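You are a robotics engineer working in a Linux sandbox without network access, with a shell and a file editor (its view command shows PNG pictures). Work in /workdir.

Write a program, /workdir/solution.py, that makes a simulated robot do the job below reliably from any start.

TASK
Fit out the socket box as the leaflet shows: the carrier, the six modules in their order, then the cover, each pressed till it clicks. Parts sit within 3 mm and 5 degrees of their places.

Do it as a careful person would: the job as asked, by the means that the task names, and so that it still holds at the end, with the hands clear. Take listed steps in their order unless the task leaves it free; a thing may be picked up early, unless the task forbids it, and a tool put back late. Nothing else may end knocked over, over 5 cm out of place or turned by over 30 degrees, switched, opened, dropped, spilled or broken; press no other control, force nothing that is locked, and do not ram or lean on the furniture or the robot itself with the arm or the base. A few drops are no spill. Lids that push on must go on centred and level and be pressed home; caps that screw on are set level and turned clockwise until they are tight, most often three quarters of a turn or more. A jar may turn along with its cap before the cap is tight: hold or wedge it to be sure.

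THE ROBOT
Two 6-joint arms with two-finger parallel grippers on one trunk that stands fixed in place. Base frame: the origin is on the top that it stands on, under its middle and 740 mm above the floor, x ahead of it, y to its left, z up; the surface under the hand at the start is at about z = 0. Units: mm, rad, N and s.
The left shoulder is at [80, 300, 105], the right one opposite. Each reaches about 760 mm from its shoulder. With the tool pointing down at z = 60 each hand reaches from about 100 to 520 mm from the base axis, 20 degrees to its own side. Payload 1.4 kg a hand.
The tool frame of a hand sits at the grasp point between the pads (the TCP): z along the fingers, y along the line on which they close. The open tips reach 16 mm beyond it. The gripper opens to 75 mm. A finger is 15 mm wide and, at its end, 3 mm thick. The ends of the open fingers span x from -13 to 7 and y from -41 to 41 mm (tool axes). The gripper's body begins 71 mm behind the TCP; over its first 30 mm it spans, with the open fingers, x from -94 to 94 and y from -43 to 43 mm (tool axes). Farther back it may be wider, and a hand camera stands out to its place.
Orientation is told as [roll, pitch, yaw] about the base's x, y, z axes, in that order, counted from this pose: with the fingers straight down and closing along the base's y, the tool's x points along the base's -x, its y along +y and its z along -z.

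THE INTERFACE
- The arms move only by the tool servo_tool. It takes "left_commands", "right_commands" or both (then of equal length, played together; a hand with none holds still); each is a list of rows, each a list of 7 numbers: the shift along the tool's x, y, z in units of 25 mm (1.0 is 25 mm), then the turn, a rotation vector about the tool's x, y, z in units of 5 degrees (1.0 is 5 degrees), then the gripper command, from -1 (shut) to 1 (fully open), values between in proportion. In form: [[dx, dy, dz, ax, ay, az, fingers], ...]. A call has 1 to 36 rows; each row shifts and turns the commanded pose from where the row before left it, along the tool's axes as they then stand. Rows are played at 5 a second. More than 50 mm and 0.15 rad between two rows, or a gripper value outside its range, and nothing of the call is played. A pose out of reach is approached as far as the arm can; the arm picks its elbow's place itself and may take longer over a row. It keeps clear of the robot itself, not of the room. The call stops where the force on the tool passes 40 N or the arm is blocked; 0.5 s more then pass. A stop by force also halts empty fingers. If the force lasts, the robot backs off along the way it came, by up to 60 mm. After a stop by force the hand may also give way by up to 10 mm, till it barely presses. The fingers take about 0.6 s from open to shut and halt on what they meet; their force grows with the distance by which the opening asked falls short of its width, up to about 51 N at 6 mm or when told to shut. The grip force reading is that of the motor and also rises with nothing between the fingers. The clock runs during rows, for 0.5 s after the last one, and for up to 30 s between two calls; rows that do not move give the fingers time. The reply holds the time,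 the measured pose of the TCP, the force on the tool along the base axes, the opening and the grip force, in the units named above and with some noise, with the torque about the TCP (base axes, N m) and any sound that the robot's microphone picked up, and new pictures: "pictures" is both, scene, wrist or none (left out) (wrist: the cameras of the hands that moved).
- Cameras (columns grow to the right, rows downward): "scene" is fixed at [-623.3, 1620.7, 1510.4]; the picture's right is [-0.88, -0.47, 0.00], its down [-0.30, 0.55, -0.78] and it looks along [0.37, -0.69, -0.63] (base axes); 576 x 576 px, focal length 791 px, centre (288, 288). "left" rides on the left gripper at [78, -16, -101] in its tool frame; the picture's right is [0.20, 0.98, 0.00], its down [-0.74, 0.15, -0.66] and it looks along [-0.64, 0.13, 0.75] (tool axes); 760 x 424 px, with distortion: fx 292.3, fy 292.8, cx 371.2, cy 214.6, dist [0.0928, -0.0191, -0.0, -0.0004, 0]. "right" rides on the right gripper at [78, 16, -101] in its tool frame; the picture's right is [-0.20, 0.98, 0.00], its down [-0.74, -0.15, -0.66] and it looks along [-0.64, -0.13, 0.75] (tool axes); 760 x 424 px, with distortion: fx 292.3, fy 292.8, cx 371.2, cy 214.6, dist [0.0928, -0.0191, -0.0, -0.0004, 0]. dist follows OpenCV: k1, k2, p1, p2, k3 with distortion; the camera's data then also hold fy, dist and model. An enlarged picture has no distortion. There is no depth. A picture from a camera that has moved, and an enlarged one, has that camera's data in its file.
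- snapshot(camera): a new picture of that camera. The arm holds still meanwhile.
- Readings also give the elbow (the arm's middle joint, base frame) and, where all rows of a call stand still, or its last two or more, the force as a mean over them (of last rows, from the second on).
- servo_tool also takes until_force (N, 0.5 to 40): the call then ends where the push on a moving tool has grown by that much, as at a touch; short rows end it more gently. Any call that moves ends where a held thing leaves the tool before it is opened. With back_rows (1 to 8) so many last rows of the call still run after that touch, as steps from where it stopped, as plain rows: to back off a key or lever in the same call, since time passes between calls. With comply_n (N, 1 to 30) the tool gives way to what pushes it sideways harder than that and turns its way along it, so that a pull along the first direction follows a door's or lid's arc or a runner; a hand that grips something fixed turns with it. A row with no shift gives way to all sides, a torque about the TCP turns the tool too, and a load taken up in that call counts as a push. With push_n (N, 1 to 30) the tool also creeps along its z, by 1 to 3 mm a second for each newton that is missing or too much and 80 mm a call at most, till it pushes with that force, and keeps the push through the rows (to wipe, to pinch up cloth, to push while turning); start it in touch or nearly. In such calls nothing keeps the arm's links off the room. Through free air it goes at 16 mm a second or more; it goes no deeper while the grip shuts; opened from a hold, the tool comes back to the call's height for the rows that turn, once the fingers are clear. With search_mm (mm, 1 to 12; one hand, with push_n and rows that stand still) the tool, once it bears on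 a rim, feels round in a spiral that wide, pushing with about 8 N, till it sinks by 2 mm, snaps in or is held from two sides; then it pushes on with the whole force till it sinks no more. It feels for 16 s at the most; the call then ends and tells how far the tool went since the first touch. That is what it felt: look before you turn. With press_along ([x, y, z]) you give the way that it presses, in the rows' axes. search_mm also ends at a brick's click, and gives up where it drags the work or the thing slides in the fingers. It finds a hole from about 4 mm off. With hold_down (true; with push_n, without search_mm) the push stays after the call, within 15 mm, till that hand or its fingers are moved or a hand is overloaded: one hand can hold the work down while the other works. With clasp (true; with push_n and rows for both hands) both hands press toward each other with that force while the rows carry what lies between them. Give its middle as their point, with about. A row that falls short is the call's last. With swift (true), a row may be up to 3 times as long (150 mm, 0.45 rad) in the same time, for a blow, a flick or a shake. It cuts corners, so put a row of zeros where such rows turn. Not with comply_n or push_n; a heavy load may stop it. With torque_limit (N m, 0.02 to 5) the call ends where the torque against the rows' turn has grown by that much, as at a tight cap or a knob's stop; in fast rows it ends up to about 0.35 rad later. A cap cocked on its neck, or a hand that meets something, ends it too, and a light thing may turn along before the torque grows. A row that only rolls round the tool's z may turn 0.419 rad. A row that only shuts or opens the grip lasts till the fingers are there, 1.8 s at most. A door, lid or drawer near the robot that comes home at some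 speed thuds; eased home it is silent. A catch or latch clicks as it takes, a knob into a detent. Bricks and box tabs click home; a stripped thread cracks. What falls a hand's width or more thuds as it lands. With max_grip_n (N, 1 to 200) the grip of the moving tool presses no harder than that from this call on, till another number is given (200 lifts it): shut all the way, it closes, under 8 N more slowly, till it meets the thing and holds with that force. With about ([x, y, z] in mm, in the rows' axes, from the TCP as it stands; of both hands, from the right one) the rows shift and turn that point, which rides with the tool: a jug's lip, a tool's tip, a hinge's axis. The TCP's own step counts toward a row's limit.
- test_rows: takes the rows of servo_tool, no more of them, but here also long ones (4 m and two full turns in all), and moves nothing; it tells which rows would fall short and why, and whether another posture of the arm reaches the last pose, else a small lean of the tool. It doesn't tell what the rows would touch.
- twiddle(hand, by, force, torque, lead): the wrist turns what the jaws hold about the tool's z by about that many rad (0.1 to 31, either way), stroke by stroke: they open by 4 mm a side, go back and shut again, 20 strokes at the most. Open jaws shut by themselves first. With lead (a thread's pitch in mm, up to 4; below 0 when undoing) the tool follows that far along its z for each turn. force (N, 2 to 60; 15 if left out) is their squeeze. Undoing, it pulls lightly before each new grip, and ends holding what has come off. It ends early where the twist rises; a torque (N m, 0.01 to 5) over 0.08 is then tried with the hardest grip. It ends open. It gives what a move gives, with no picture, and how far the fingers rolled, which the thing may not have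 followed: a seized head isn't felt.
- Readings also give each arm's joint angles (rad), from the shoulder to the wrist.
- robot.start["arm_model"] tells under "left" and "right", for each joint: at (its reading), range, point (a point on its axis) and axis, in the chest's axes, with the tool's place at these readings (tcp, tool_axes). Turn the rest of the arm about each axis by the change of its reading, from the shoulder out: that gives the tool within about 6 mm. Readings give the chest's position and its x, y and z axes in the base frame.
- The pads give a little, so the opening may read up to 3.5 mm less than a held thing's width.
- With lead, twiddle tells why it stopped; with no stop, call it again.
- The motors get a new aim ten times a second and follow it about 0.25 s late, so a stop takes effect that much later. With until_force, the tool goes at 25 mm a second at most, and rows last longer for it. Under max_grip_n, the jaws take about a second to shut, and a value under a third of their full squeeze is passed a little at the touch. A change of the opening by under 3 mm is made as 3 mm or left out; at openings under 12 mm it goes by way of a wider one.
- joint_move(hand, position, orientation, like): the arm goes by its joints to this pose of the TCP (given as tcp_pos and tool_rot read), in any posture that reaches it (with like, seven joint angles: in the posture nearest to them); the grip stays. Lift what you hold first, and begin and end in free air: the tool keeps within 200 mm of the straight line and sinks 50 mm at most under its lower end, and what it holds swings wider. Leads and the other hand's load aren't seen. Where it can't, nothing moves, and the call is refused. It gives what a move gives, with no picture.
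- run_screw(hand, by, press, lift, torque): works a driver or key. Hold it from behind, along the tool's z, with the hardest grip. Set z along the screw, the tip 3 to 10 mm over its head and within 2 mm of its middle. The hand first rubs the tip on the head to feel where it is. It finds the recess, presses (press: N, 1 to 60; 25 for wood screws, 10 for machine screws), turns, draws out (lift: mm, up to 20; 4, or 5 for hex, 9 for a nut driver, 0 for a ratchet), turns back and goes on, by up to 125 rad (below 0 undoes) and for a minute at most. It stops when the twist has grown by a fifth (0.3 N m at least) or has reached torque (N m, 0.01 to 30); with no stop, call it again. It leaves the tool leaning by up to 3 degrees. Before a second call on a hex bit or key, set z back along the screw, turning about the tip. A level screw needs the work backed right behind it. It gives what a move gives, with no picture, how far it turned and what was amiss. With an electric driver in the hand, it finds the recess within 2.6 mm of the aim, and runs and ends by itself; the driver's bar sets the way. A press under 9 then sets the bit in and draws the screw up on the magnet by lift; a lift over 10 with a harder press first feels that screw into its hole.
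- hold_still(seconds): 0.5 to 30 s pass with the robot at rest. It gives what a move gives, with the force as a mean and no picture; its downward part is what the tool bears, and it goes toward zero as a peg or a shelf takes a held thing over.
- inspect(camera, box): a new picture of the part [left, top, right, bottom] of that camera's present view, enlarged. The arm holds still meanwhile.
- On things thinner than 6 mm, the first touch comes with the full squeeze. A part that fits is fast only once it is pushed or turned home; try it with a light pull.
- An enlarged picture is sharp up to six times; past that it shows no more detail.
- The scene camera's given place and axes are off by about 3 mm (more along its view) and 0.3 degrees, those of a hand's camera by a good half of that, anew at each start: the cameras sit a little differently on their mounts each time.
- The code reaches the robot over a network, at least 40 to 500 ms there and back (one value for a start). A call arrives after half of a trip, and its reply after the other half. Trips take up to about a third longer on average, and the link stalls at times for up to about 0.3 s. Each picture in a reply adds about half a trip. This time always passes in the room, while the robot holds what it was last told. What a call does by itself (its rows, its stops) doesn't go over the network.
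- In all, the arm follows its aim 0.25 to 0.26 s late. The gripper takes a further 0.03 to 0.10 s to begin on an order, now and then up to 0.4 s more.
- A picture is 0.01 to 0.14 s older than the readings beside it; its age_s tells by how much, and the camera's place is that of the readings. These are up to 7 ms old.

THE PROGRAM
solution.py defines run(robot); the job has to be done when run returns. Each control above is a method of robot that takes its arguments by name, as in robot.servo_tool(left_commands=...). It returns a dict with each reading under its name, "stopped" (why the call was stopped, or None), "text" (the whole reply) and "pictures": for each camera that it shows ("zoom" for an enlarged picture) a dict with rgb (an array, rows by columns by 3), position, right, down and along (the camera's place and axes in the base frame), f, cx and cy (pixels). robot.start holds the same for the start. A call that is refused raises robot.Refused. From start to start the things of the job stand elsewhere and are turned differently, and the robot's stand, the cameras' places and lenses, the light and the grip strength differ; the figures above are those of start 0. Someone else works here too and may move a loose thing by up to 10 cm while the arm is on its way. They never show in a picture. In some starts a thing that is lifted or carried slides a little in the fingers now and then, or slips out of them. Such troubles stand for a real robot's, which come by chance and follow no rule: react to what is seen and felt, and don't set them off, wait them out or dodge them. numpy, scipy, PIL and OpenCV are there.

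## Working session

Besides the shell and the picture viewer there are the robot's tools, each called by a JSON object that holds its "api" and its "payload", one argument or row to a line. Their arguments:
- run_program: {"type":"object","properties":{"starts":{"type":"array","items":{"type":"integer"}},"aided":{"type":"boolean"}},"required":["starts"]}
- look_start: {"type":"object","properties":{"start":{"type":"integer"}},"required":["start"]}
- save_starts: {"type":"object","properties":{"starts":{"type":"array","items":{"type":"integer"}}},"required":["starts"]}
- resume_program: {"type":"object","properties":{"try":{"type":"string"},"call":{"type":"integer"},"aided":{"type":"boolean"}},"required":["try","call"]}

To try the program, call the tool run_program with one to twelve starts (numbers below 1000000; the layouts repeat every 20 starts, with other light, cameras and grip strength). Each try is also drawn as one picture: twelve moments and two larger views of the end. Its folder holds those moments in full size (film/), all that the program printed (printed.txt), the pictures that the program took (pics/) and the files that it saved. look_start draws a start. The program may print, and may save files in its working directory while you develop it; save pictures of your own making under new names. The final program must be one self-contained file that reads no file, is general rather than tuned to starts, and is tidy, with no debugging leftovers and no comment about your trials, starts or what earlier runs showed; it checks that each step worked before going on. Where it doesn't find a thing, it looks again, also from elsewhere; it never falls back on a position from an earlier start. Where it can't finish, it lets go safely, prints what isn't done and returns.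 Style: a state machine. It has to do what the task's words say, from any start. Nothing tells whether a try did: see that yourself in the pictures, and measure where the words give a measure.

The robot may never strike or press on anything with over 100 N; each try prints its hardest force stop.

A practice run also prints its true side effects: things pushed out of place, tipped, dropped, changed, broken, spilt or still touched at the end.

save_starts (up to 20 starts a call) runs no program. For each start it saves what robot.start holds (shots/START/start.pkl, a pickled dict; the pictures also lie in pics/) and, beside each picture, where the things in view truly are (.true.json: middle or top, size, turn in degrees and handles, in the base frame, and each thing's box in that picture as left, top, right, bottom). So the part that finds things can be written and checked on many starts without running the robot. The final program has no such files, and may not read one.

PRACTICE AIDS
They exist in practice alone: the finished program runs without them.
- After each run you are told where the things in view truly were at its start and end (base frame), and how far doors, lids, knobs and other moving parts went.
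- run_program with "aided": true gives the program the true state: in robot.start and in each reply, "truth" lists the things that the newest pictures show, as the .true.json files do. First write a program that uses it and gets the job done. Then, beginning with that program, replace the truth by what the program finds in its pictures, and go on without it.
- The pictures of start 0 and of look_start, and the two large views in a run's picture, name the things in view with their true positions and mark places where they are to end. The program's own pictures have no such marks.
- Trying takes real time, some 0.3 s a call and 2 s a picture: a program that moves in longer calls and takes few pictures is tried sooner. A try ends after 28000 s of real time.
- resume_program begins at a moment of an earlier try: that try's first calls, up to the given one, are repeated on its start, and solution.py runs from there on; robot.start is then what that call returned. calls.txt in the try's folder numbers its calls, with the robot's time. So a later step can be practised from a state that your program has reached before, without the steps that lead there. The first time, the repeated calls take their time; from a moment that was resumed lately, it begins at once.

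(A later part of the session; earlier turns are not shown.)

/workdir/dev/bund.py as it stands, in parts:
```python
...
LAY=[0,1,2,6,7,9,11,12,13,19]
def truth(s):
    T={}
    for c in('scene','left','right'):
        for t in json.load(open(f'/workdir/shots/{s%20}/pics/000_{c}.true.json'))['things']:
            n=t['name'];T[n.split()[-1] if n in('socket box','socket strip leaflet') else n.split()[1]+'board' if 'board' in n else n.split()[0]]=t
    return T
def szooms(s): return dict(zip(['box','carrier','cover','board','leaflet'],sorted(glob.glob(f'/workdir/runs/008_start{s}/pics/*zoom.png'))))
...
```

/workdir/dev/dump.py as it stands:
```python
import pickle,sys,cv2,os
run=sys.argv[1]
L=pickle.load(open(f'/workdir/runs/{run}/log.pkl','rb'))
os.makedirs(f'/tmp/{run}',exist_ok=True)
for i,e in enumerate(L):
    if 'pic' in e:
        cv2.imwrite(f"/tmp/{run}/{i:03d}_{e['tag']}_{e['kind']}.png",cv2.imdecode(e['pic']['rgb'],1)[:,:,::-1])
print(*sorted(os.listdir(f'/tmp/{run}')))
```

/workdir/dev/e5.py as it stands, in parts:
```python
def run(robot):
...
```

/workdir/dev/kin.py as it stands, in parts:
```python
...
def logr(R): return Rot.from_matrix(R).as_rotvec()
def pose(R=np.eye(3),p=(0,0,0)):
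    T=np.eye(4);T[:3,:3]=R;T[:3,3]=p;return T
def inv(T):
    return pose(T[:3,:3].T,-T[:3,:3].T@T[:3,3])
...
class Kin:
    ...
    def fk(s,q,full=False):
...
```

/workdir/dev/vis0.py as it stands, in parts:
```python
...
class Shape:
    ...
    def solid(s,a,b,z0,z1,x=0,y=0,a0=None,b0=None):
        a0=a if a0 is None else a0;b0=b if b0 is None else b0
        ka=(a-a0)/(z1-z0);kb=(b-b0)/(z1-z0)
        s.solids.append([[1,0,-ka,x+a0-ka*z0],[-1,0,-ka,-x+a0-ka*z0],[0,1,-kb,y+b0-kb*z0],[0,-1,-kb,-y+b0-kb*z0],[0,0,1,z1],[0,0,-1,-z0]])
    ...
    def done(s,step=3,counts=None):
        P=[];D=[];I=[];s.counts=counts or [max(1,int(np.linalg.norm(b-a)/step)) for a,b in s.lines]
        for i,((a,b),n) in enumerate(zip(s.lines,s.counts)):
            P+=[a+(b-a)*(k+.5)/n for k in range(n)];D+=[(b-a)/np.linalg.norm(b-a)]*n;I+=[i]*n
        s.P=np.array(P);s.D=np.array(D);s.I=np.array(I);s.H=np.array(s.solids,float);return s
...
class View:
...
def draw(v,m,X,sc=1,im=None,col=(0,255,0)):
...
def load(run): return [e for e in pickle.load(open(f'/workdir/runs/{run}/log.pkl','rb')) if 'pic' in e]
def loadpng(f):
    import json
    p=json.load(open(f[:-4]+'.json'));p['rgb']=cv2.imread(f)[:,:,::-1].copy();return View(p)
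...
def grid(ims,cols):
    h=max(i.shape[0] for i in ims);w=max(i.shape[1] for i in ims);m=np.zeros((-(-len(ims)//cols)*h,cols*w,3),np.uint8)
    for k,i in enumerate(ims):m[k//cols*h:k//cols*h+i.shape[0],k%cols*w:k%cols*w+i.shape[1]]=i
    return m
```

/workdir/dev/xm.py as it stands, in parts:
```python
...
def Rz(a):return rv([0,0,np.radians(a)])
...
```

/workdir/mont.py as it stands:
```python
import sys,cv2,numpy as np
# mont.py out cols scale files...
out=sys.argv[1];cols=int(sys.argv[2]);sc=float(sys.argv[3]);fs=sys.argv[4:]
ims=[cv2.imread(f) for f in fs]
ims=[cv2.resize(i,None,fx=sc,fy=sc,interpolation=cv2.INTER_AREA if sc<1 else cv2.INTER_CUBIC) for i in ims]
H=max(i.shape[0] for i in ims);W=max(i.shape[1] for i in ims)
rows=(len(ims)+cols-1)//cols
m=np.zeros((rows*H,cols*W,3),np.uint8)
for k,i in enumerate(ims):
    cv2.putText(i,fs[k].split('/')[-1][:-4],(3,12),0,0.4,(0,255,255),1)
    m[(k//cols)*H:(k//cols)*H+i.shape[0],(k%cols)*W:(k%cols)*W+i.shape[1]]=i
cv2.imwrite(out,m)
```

View /tmp/m.png

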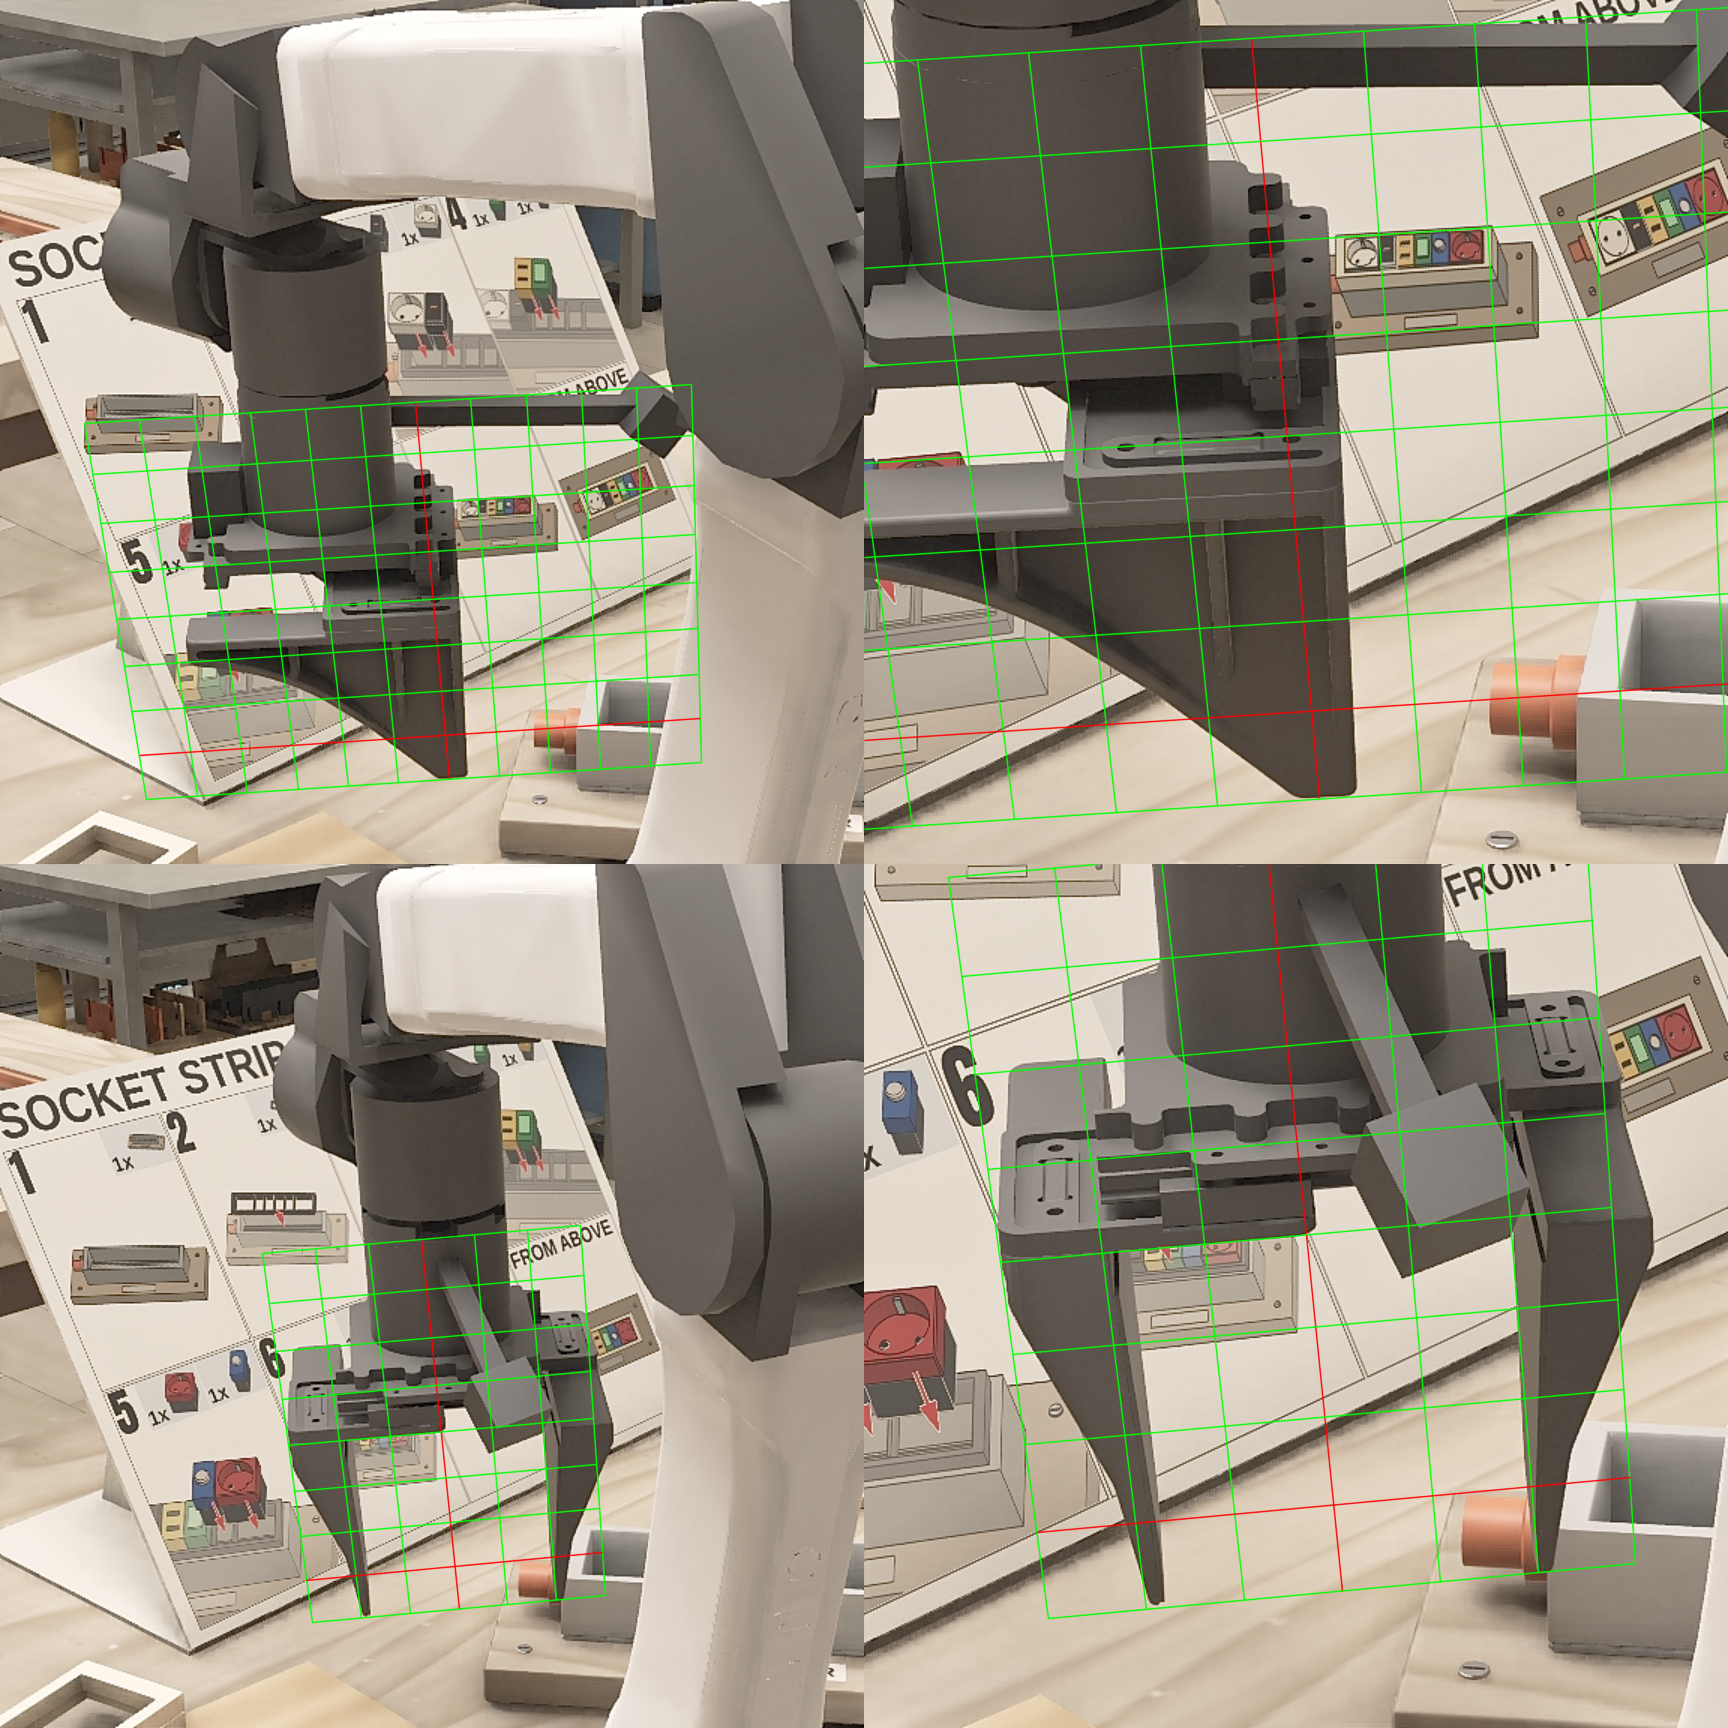

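```bash
cd /workdir; cat dev/e4.py; ls runs/008_start6/pics | grep png | tr '\n' ' '; python3 mont.py /tmp/m.png 3 0.75 $(ls runs/008_start6/pics/*right.png | head -9) $(ls runs/008_start6/pics/*left.png | head -9); python3 -c "
import json
for t in json.load(open('shots/6/pics/000_scene.true.json'))['things']:print(t)"
```

```text
def park(A):
    s=1 if A.side=='left' else -1
    A.go(pose(Rz(s*75)@DOWN,[60+45,s*(300+170),165]))
def safe(A,q,T):
    Tt,P,Ax=A.k.fk(q,True)
    pts=np.vstack([Tt[:3,3]+np.array([[0,0,10],[78,0,-101],[0,50,-80],[0,-50,-80],[0,0,-150]])@Tt[:3,:3].T,P[4]-Ax[4]*0,P[3]])
    rad=np.array([25,30,35,35,45,70,50])
    lx=T['socket strip leaflet']['centre'][0]-110
    return np.all((pts[:,0]+rad<lx+0.5*pts[:,2])|(pts[:,2]-rad>280)) and np.all(pts[:,2]-rad>65) and np.all(np.hypot(pts[:,0],pts[:,1])>rad+70)
def run(robot):
    L=Arm(robot,'left');R=Arm(robot,'right')
    T={t['name']:t for t in robot.start['truth']}
    rng=np.random.default_rng(int(T['socket box']['centre'][0]))
    for A in(L,R):
        A.snap('open')
        G=A.T.copy();G[:3,3]=G[:3,3]*[.85,1,1]+[0,0,20];A.sync(G);A.grip=-1;park(A)
    p=L.note(robot.snapshot(camera='scene'),'scene','wide')
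    for n,sz in[('socket box',330),('carrier frame',240),('cover frame',250),('socket module board',340),('socket strip leaflet',500)]:
        zoomat(L,p,T[n]['centre'],sz,n.split()[-1] if 'socket' in n else n.split()[0])
    B=np.array(T['socket box']['centre'])
    for A,s in((L,1),(R,-1)):
        for r,angs in((130,(60,20,-20,-55)),(260,(-45,-15,15,45))):
            for a in angs:
                G=pose(Rz(s*a)@DOWN,np.array([60,s*300,150 if r<200 else 162])+Rz(s*a)@[r,0,0])
                if A.go(G,'survey'):A.snap('survey')
        n=0
        for k in range(3000):
            yaw=rng.uniform(-180,180);Rr=Rx(rng.uniform(-25,25))@Ry(rng.uniform(-25,15))@Rz(yaw)@DOWN
            lean=np.radians(rng.uniform(18,28));d=Rr@np.array([-np.sin(lean),rng.uniform(-.3,.3),np.cos(lean)])
            G=pose(Rr,B+[0,0,20]-d*rng.uniform(170,300)-Rr@[78,-s*16,-101])
            if np.hypot(G[0,3]-60,G[1,3]-s*300)>480:continue
            q,e=A.k.ik(G,A.k.at,it=25)
            if e>1 or not all(safe(A,A.qc+(q-A.qc)*t,T) for t in np.linspace(0.1,1,10)):continue
            A.goq(q,'cal');A.snap('cal');n+=1
            if n==9:break
        park(A)
    save()
000_left.png 000_right.png 000_scene.png 001_left.png 006_right.png 011_scene.png 012_zoom.png 013_zoom.png 014_zoom.png 015_zoom.png 016_zoom.png 018_left.png 020_left.png 023_left.png 025_left.png 027_left.png 030_left.png 032_left.png 034_left.png 037_left.png 039_left.png 042_left.png 044_left.png 047_left.png 049_left.png 052_left.png 054_left.png 057_left.png 061_right.png 063_right.png 065_right.png 068_right.png 070_right.png 072_right.png 075_right.png 077_right.png 080_right.png 082_right.png 085_right.png 087_right.png 089_right.png 092_right.png 094_right.png 097_right.png 099_right.png {'name': 'socket box', 'centre':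 [286.0, 192.0, 29.0], 'size': [280.0, 120.0, 58.0], 'yaw': -10.0, 'tilt': 0, 'foot_top_z': [0.0, 58.0], 'box': [165, 264, 348, 383]}
{'name': 'carrier frame', 'centre': [239.0, 449.0, 16.0], 'size': [197.0, 52.0, 14.0], 'yaw': 3.0, 'tilt': 0, 'foot_top_z': [9.0, 23.0], 'box': [138, 233, 187, 278]}
{'name': 'white power socket', 'centre': [380.0, -140.0, 28.0], 'size': [45.0, 45.0, 38.0], 'yaw': -90.0, 'tilt': 0, 'foot_top_z': [9.0, 47.0], 'box': [450, 358, 496, 406]}
{'name': 'black rocker module', 'centre': [423.0, -66.0, 20.0], 'size': [22.0, 45.0, 40.0], 'yaw': 99.0, 'tilt': 85, 'foot_top_z': [7.0, 33.0], 'box': [425, 331, 460, 365]}
{'name': 'yellow charger module', 'centre': [294.0, -187.0, 18.0], 'size': [22.0, 45.0, 38.0], 'yaw': -105.0, 'tilt': 94, 'foot_top_z': [0.0, 36.0], 'box': [448, 420, 491, 461]}
{'name': 'green pilot light', 'centre': [359.0, -11.0, 20.0], 'size': [22.0, 45.0, 40.0], 'yaw': -70.0, 'tilt': 85, 'foot_top_z': [7.0, 33.0], 'box': [372, 334, 406, 368]}
{'name': 'blue dimmer module', 'centre': [368.0, 51.0, 15.0], 'size': [22.0, 45.0, 44.0], 'yaw': 90.0, 'tilt': 107, 'foot_top_z': [-2.0, 33.0], 'box': [342, 317, 379, 347]}
{'name': 'red power socket', 'centre': [311.0, -75.0, 28.0], 'size': [45.0, 45.0, 38.0], 'yaw': -69.0, 'tilt': 0, 'foot_top_z': [9.0, 47.0], 'box': [387, 363, 427, 409]}
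{'name': 'cover frame', 'centre': [250.0, 609.0, 19.0], 'size': [210.0, 60.0, 19.0], 'yaw': 112.0, 'tilt': 0, 'foot_top_z': [9.0, 28.0], 'box': [32, 205, 145, 243]}
{'name': 'socket strip leaflet', 'centre': [574.0, 159.0, 133.0], 'size': [420.0, 193.0, 265.0], 'yaw': -87.0, 'tilt': 0, 'foot_top_z': [0.0, 265.0], 'box': [261, 81, 535, 332]}
{'name': 'socket module board', 'centre': [330.0, -70.0, 5.0], 'size': [220.0, 200.0, 9.0], 'yaw': -90.0, 'tilt': 0, 'foot_top_z': [0.0, 9.0], 'box': [308, 320, 511, 475]}
{'name': 'socket cover board', 'centre': [325.0, 543.0, 5.0], 'size': [250.0, 220.0, 9.0], 'yaw': -85.0, 'tilt': 0, 'foot_top_z': [0.0, 9.0], 'box': [56, 192, 229, 284]}
```

View /tmp/m.png

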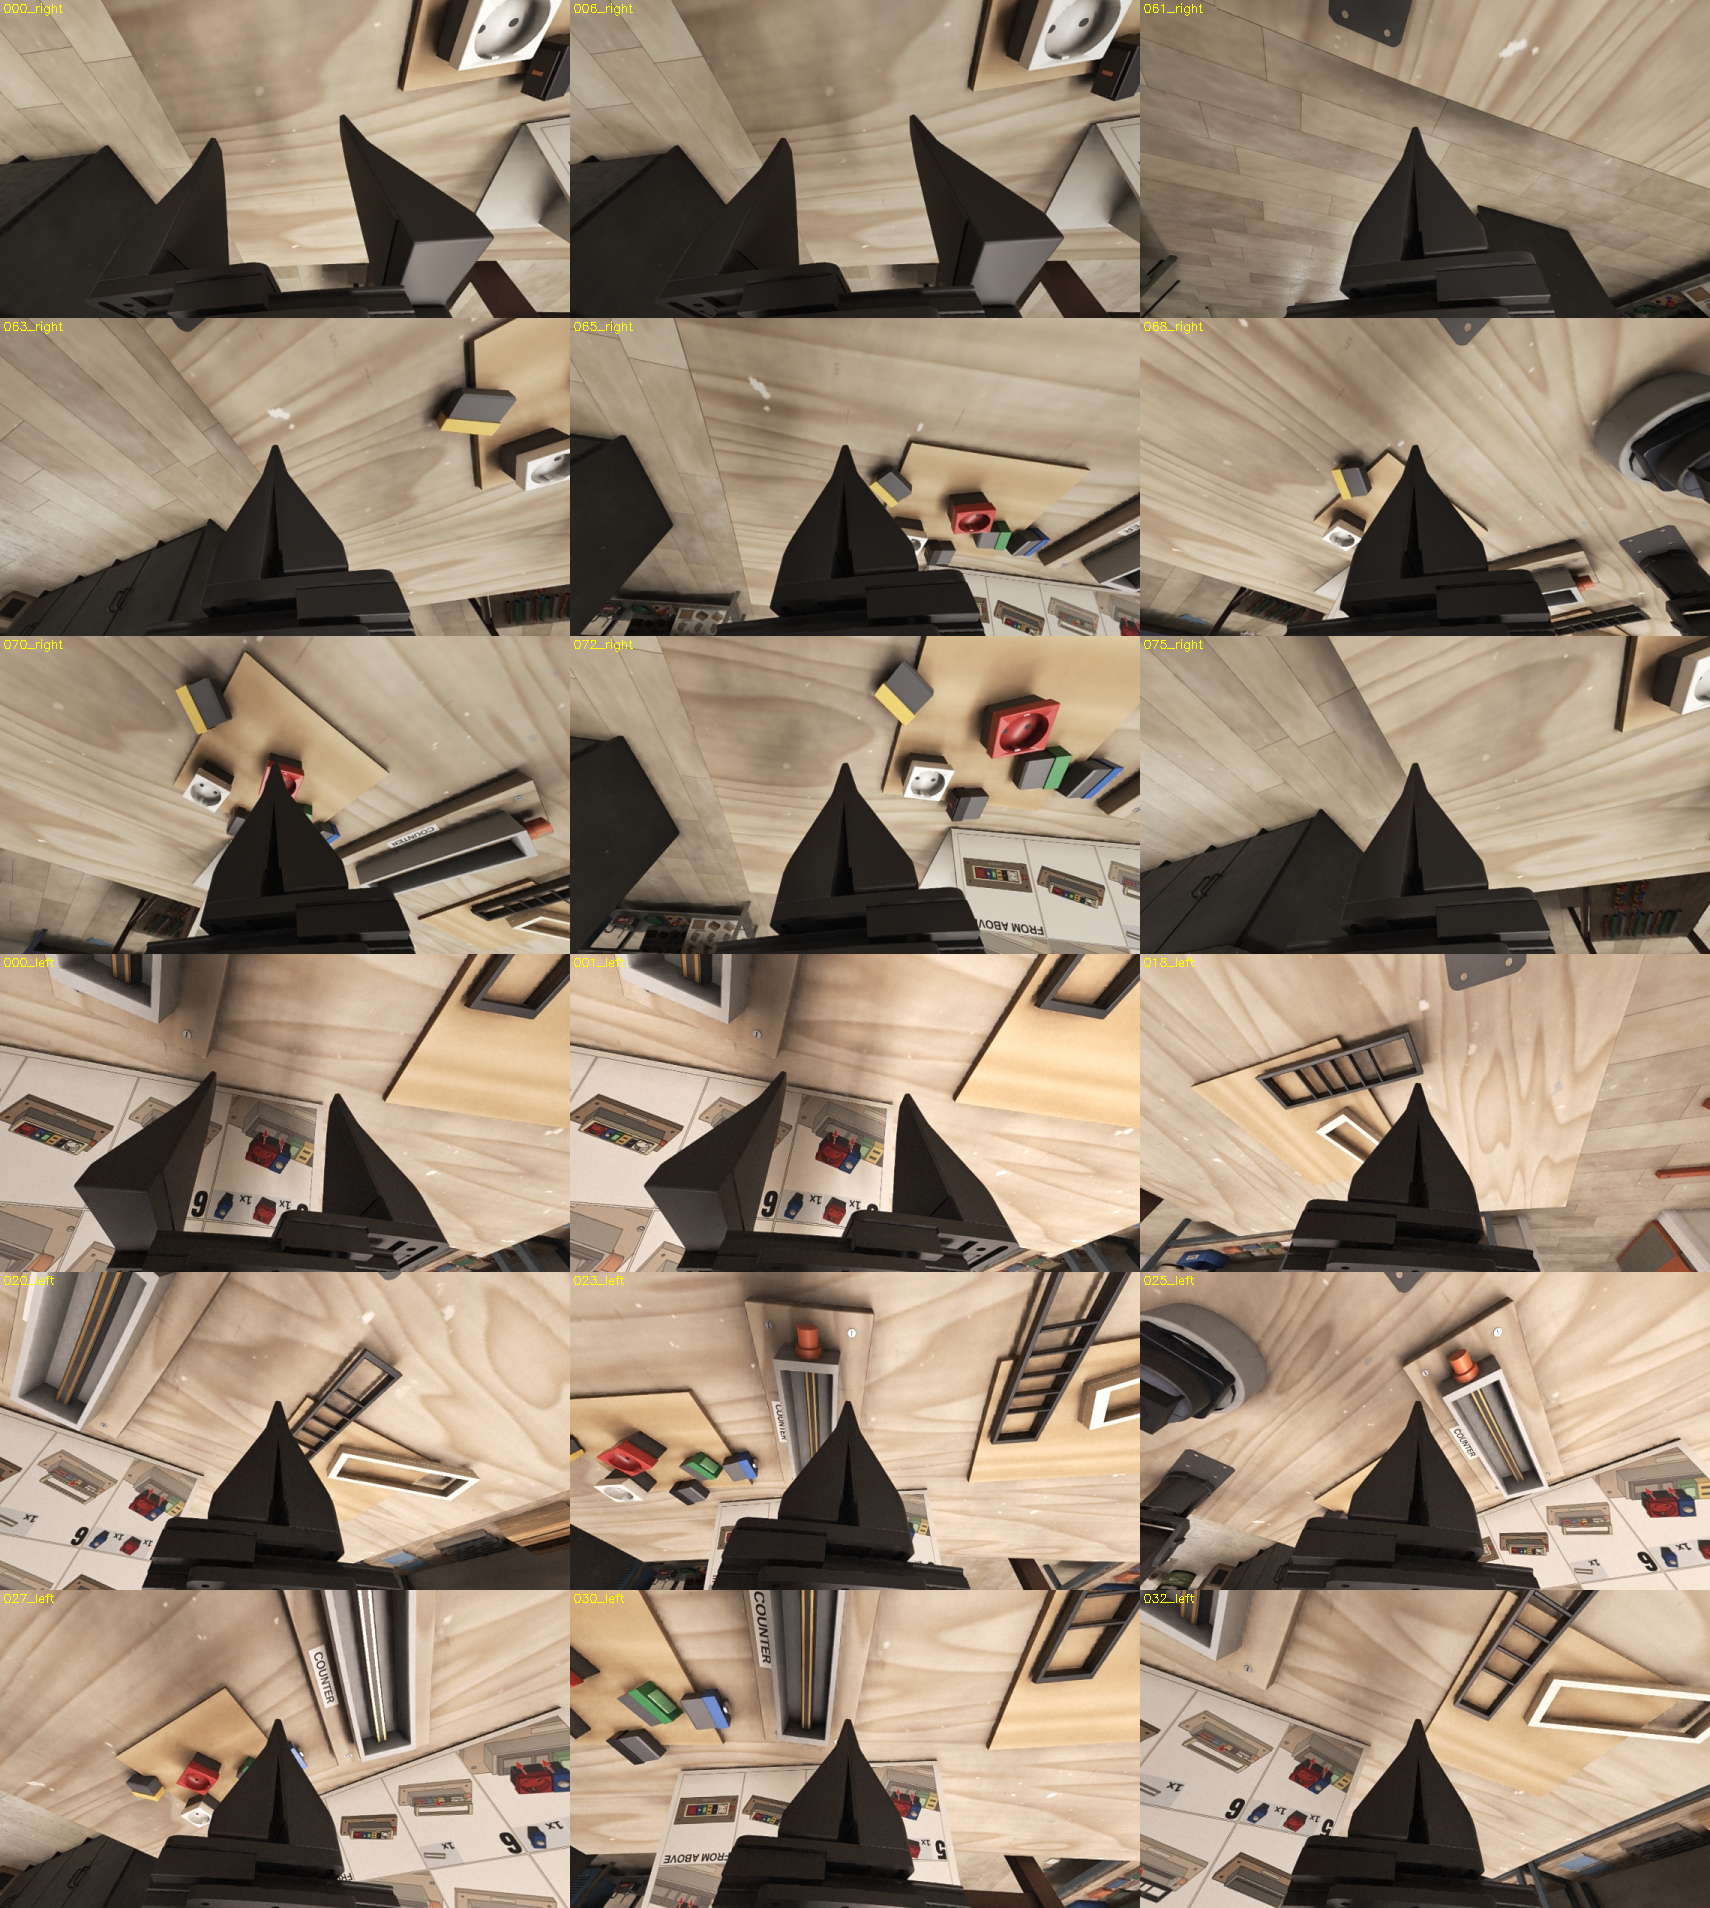

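```bash
cd /workdir; cat > /tmp/k.py <<'E'
import sys;sys.path.insert(0,'/workdir/dev')
from vis0 import *
for s in(0,6,7,13):
  st=pickle.load(open(f'/workdir/shots/{s}/start.pkl','rb'))
  for side in('left','right'):
    k=Kin(st,side);T,P,A=k.fk(np.array([0,0,np.pi/2,0,np.pi/2,0]),True)
    if s in(0,7):print(s,side,'\n',np.c_[P,A],'\n',T[:3])
print(st['arm_model']['left'].keys(),st['arm_model']['left']['range'],[k for k in st])
print({k:v for k,v in st['pictures']['left'].items() if k!='rgb'})
for run in('008_start6','008_start13'):
  st=pickle.load(open(f'/workdir/shots/{run[9:]}/start.pkl','rb'))
  L=pickle.load(open(f'/workdir/runs/{run}/log.pkl','rb'))
  E=[];M=[]
  for e in L:
    k=Kin(st,e['side']);D=inv(k.fk(e['q']))@e['T'];E.append(np.r_[D[:3,3],np.degrees(logr(D[:3,:3]))])
    if e.get('kind')=='left':
      D=inv(e['T'])@View(e['pic']).T;M.append(D[:3].ravel())
  print(np.mean(E,0),np.std(E,0));np.set_printoptions(precision=4);print(np.mean(M,0).reshape(3,4),np.std(M,0))
E
python3 /tmp/k.py
```

```text
0 left 
 [[ 60.1  300.    64.2    0.     0.    -1.  ]
 [ 80.1  300.01 105.1    0.     1.     0.  ]
 [ 80.02 299.97 369.14   0.     1.     0.  ]
 [325.09 299.91 429.14   0.     1.     0.  ]
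 [399.08 300.01 468.63  -0.     0.     1.  ]
 [434.39 299.93 429.12  -1.    -0.    -0.  ]] 
 [[  0.    -0.     1.   565.44]
 [  0.     1.     0.   300.01]
 [ -1.     0.     0.   385.12]]
0 right 
 [[  60.1  -300.     64.2     0.      0.      1.  ]
 [  80.1  -300.    105.1     0.      1.      0.  ]
 [  80.12 -299.94  369.11    0.      1.      0.  ]
 [ 325.13 -299.99  429.13    0.      1.     -0.  ]
 [ 399.06 -299.98  468.62   -0.     -0.     -1.  ]
 [ 434.43 -299.97  429.14    1.     -0.     -0.  ]] 
 [[  -0.      0.      1.    565.36]
 [   0.      1.     -0.   -300.03]
 [  -1.      0.     -0.    385.07]]
7 left 
 [[ 59.9  300.1   64.1    0.     0.    -1.  ]
 [ 79.9  300.09 105.    -0.     1.     0.  ]
 [ 79.91 300.12 369.04  -0.     1.    -0.  ]
 [324.89 300.09 429.06  -0.     1.    -0.  ]
 [398.9  300.16 468.53   0.    -0.     1.  ]
 [434.2  300.13 429.01  -1.    -0.     0.  ]] 
 [[ -0.    -0.     1.   565.23]
 [  0.     1.     0.   300.1 ]
 [ -1.     0.    -0.   385.08]]
7 right 
 [[  59.9  -299.9    64.1     0.      0.      1.  ]
 [  79.91 -299.85  105.     -0.      1.      0.  ]
 [  79.86 -299.85  369.05   -0.      1.      0.  ]
 [ 324.84 -299.88  429.09   -0.      1.      0.  ]
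 [ 398.83 -299.85  468.63    0.      0.     -1.  ]
 [ 434.15 -299.85  429.13    1.      0.      0.  ]] 
 [[   0.     -0.      1.    565.16]
 [  -0.      1.      0.   -299.89]
 [  -1.     -0.      0.    385.07]]
dict_keys(['at', 'range', 'point', 'axis', 'slides', 'tcp', 'tool_axes']) [[-2.58309, 3.01942], [-1.53589, 2.05949], [0.0, 0.0], [0.03491, 3.05433], [-1.53589, 1.53589], [0.03491, 3.10669], [-2.05949, 2.05949]] ['stopped', 'text', 'time', 'left_tcp_pos', 'left_tool_rot', 'left_wrist_force', 'left_wrist_torque', 'left_gripper_width', 'left_grasp_force', 'left_joint angles', 'left_elbow', 'right_tcp_pos', 'right_tool_rot', 'right_wrist_force', 'right_wrist_torque', 'right_gripper_width', 'right_grasp_force', 'right_joint angles', 'right_elbow', 'chest position', 'chest axes', 'pictures', 'arm_model']
{'position': array([319.9, 278.1, 218.8]), 'right': array([-0.2 ,  0.98, -0.01]), 'down': array([0.74, 0.16, 0.65]), 'along': array([ 0.64,  0.13, -0.76]), 'f': 292.3, 'cx': 371.2, 'cy': 214.6, 'fy': 292.8, 'dist': array([ 0.09, -0.02, -0.  , -0.  ,  0.  ]), 'model': 'radial', 'age_s': 0.047}
[-0.02  0.02 -0.1   0.01  0.02 -0.02] [0.24 0.23 0.23 0.05 0.05 0.06]
[[   0.2041   -0.7382   -0.643    77.6939]
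 [   0.979     0.1538    0.1342  -16.5125]
 [  -0.0001   -0.6569    0.754  -101.1518]] [0.001  0.0006 0.0008 0.5566 0.0002 0.0009 0.0008 0.4336 0.0006 0.0007 0.0006 0.2255]
[ 0.0044  0.0299  0.0073  0.0047 -0.0116  0.0067] [0.2299 0.2072 0.224  0.0504 0.0733 0.0702]
[[   0.2028   -0.7386   -0.6429   77.478 ]
 [   0.9792    0.1533    0.1327  -16.5042]
 [   0.0005   -0.6564    0.7544 -101.2384]] [0.0011 0.0009 0.001  0.6258 0.0002 0.0012 0.0011 0.4517 0.0012 0.0009 0.0008 0.1663]
```

```bash
cd /workdir; python3 dev/dump.py 007_start15; python3 mont.py /tmp/m.png 3 0.75 $(ls /tmp/007_start15/*zoom.png | head -18)
```

```text
003_yellow_right.png 004_yellow_zoom.png 006_yellow_right.png 007_yellow_zoom.png 009_yellow_right.png 010_yellow_zoom.png 012_yellow_right.png 013_yellow_zoom.png 015_green_right.png 016_green_zoom.png 018_green_right.png 019_green_zoom.png 021_green_right.png 022_green_zoom.png 024_blue_right.png 025_blue_zoom.png 027_blue_right.png 028_blue_zoom.png 030_black_right.png 031_black_zoom.png 033_black_right.png 034_black_zoom.png 036_black_right.png 037_black_zoom.png 039_white_right.png 040_white_zoom.png 042_white_right.png 043_white_zoom.png 045_red_right.png 046_red_zoom.png 048_red_right.png 049_red_zoom.png 051_box_right.png 052_box_zoom.png 054_box_right.png 055_box_zoom.png 057_box_right.png 058_box_zoom.png 060_box_right.png 061_box_zoom.png 063_leaf_right.png 064_leaf_zoom.png 067_carrier_left.png 068_carrier_zoom.png 070_carrier_left.png 071_carrier_zoom.png 073_carrier_left.png 074_carrier_zoom.png 076_carrier_left.png 077_carrier_zoom.png 079_carrier_left.png 080_carrier_zoom.png 082_carrier_left.png 083_carrier_zoom.png 085_carrier_left.png 086_carrier_zoom.png 088_carrier_left.png 090_carrier_left.png 091_carrier_zoom.png 093_cover_left.png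 095_cover_left.png 097_cover_left.png 098_cover_zoom.png 100_cover_left.png 102_cover_left.png 104_cover_left.png 105_cover_zoom.png
```

View /tmp/m.png

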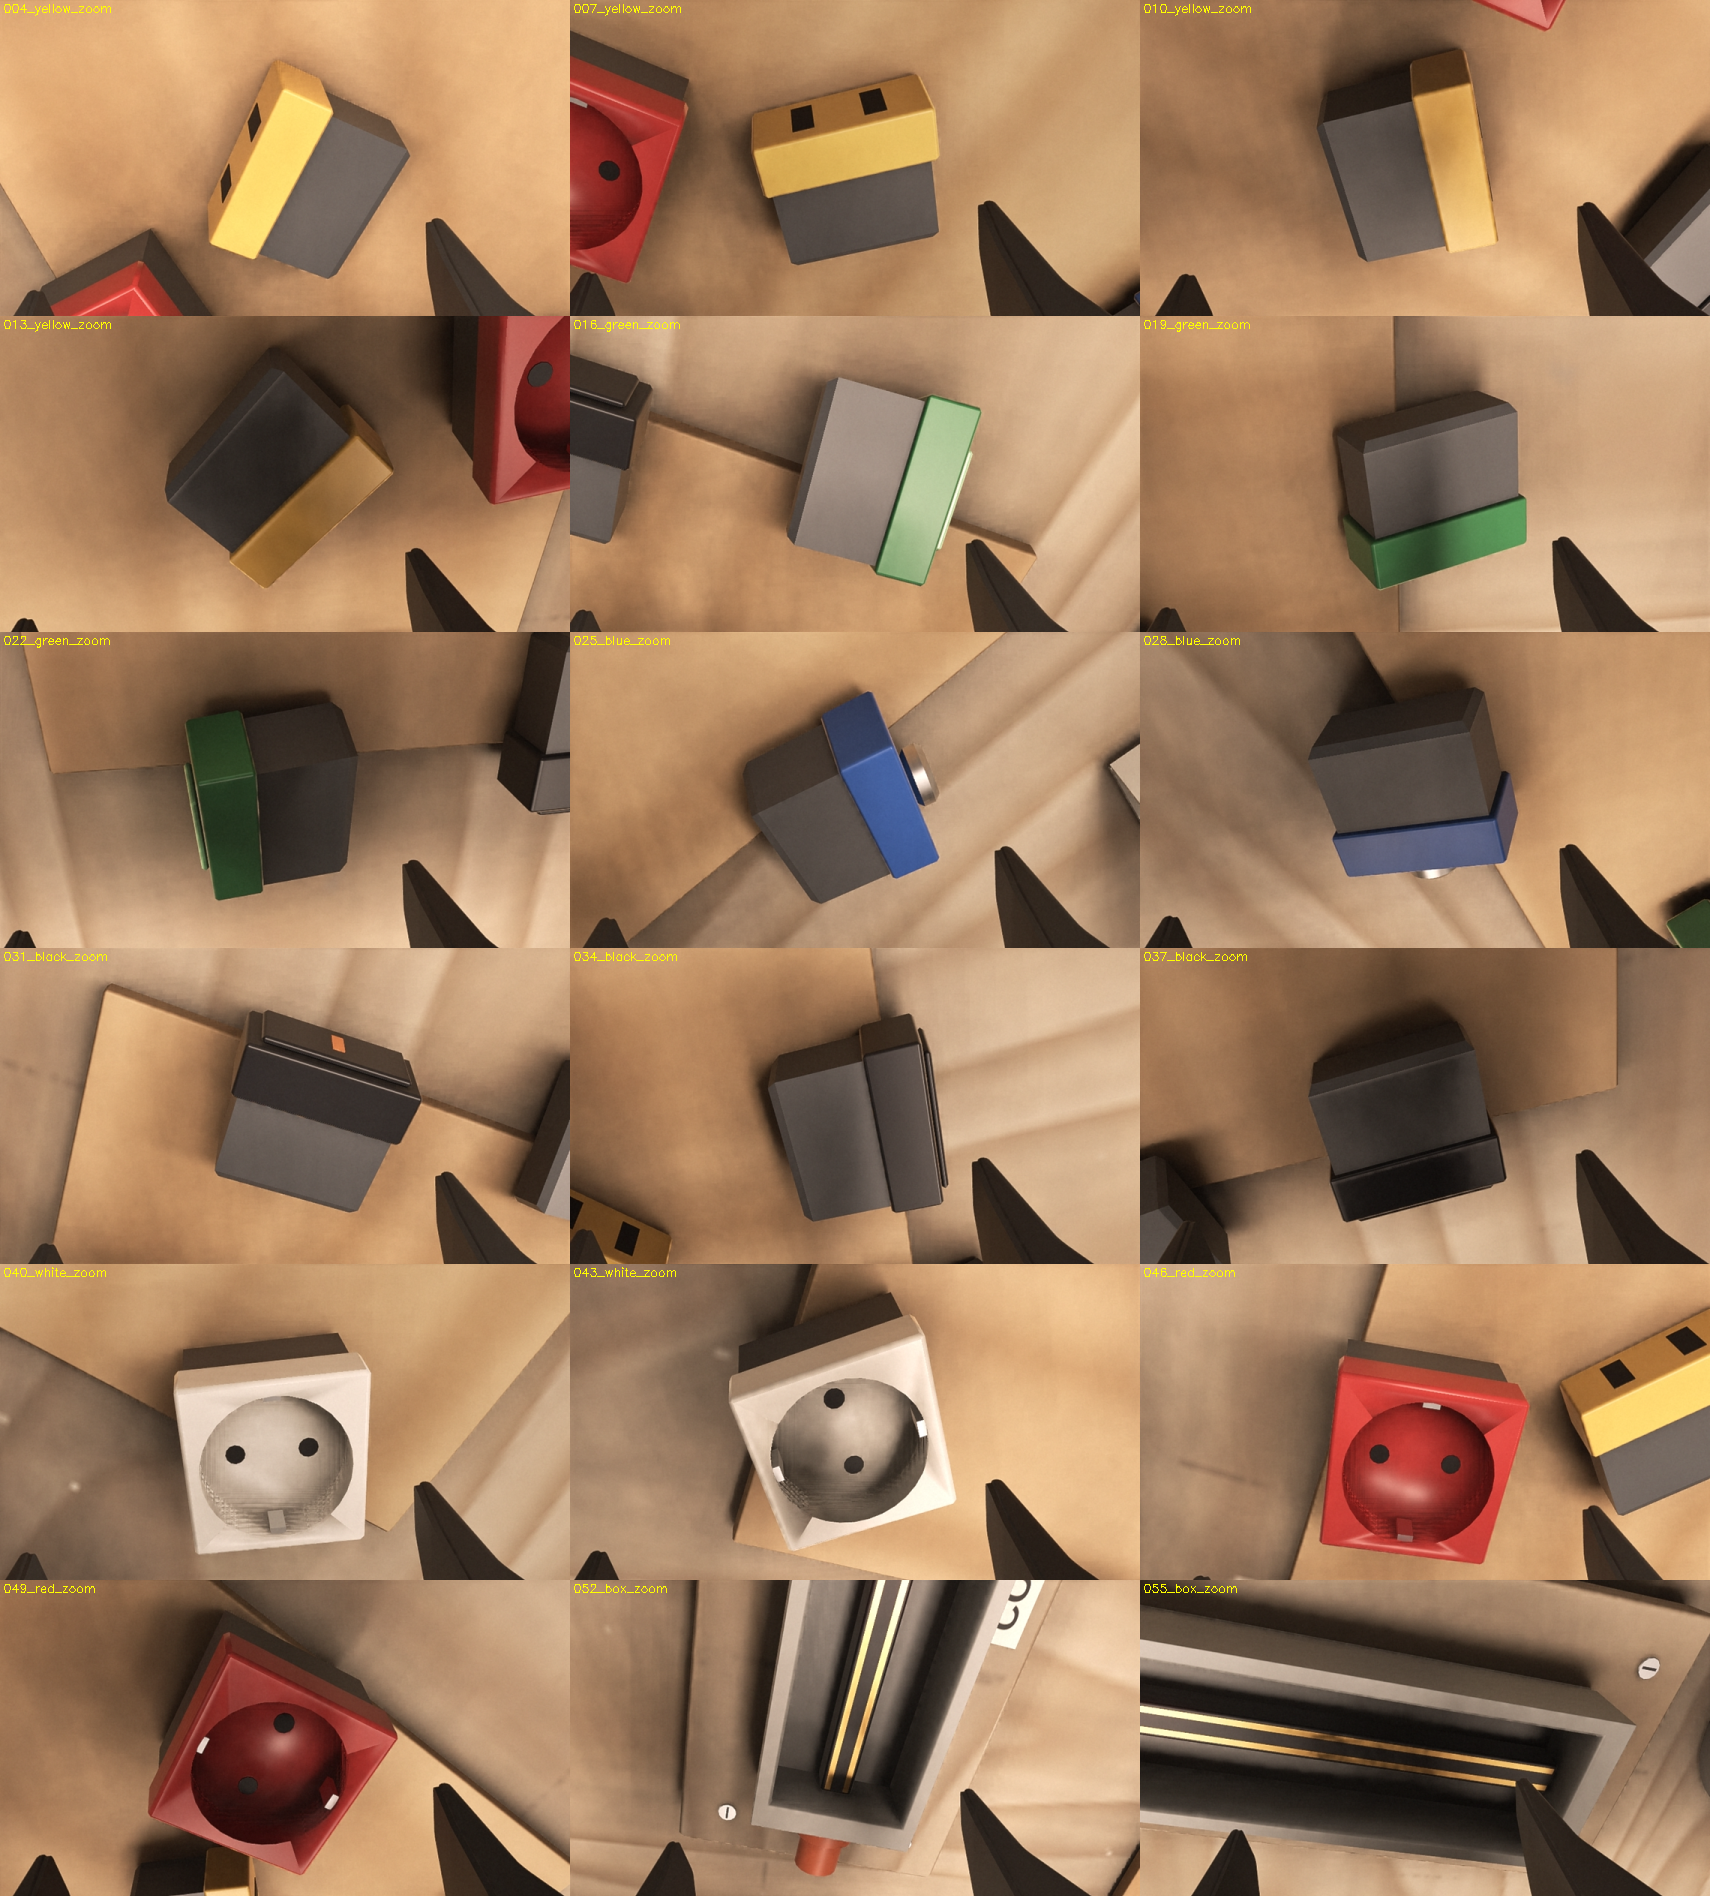

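```bash
cd /workdir/dev; cat > /tmp/g.py <<'E'
import sys;sys.path.insert(0,'/workdir/dev')
from bund import *
ims=[]
def leaf(D):
    s=Shape();P=lambda u,t:np.array([u,D['y0']+t*np.cos(D['an']/100),D['z0']+t*np.sin(D['an']/100)])
    s.solid(1,1,-5,-4)
    for t in(0,D['L']):s.lines.append((P(-D['w'],t),P(D['w'],t)))
    for u in(-D['w'],D['w']):s.lines.append((P(u,0),P(u,D['L'])))
    return s
D=dict(y0=-96,z0=2,an=np.radians(62)*100,L=297,w=210)
for s in LAY:
    t=truth(s)['leaflet'];v=loadpng(szooms(s)['leaflet'])
    X=inv(v.T)@pose(Rz(t['yaw']),[*t['centre'][:2],0])
    ims.append(draw(v,leaf(D).done(8),X))
cv2.imwrite('/tmp/m.png',cv2.resize(grid(ims[:9],3),None,fx=.9,fy=.9,interpolation=cv2.INTER_AREA))
E
python3 /tmp/g.py
```

```text
(no output)
```

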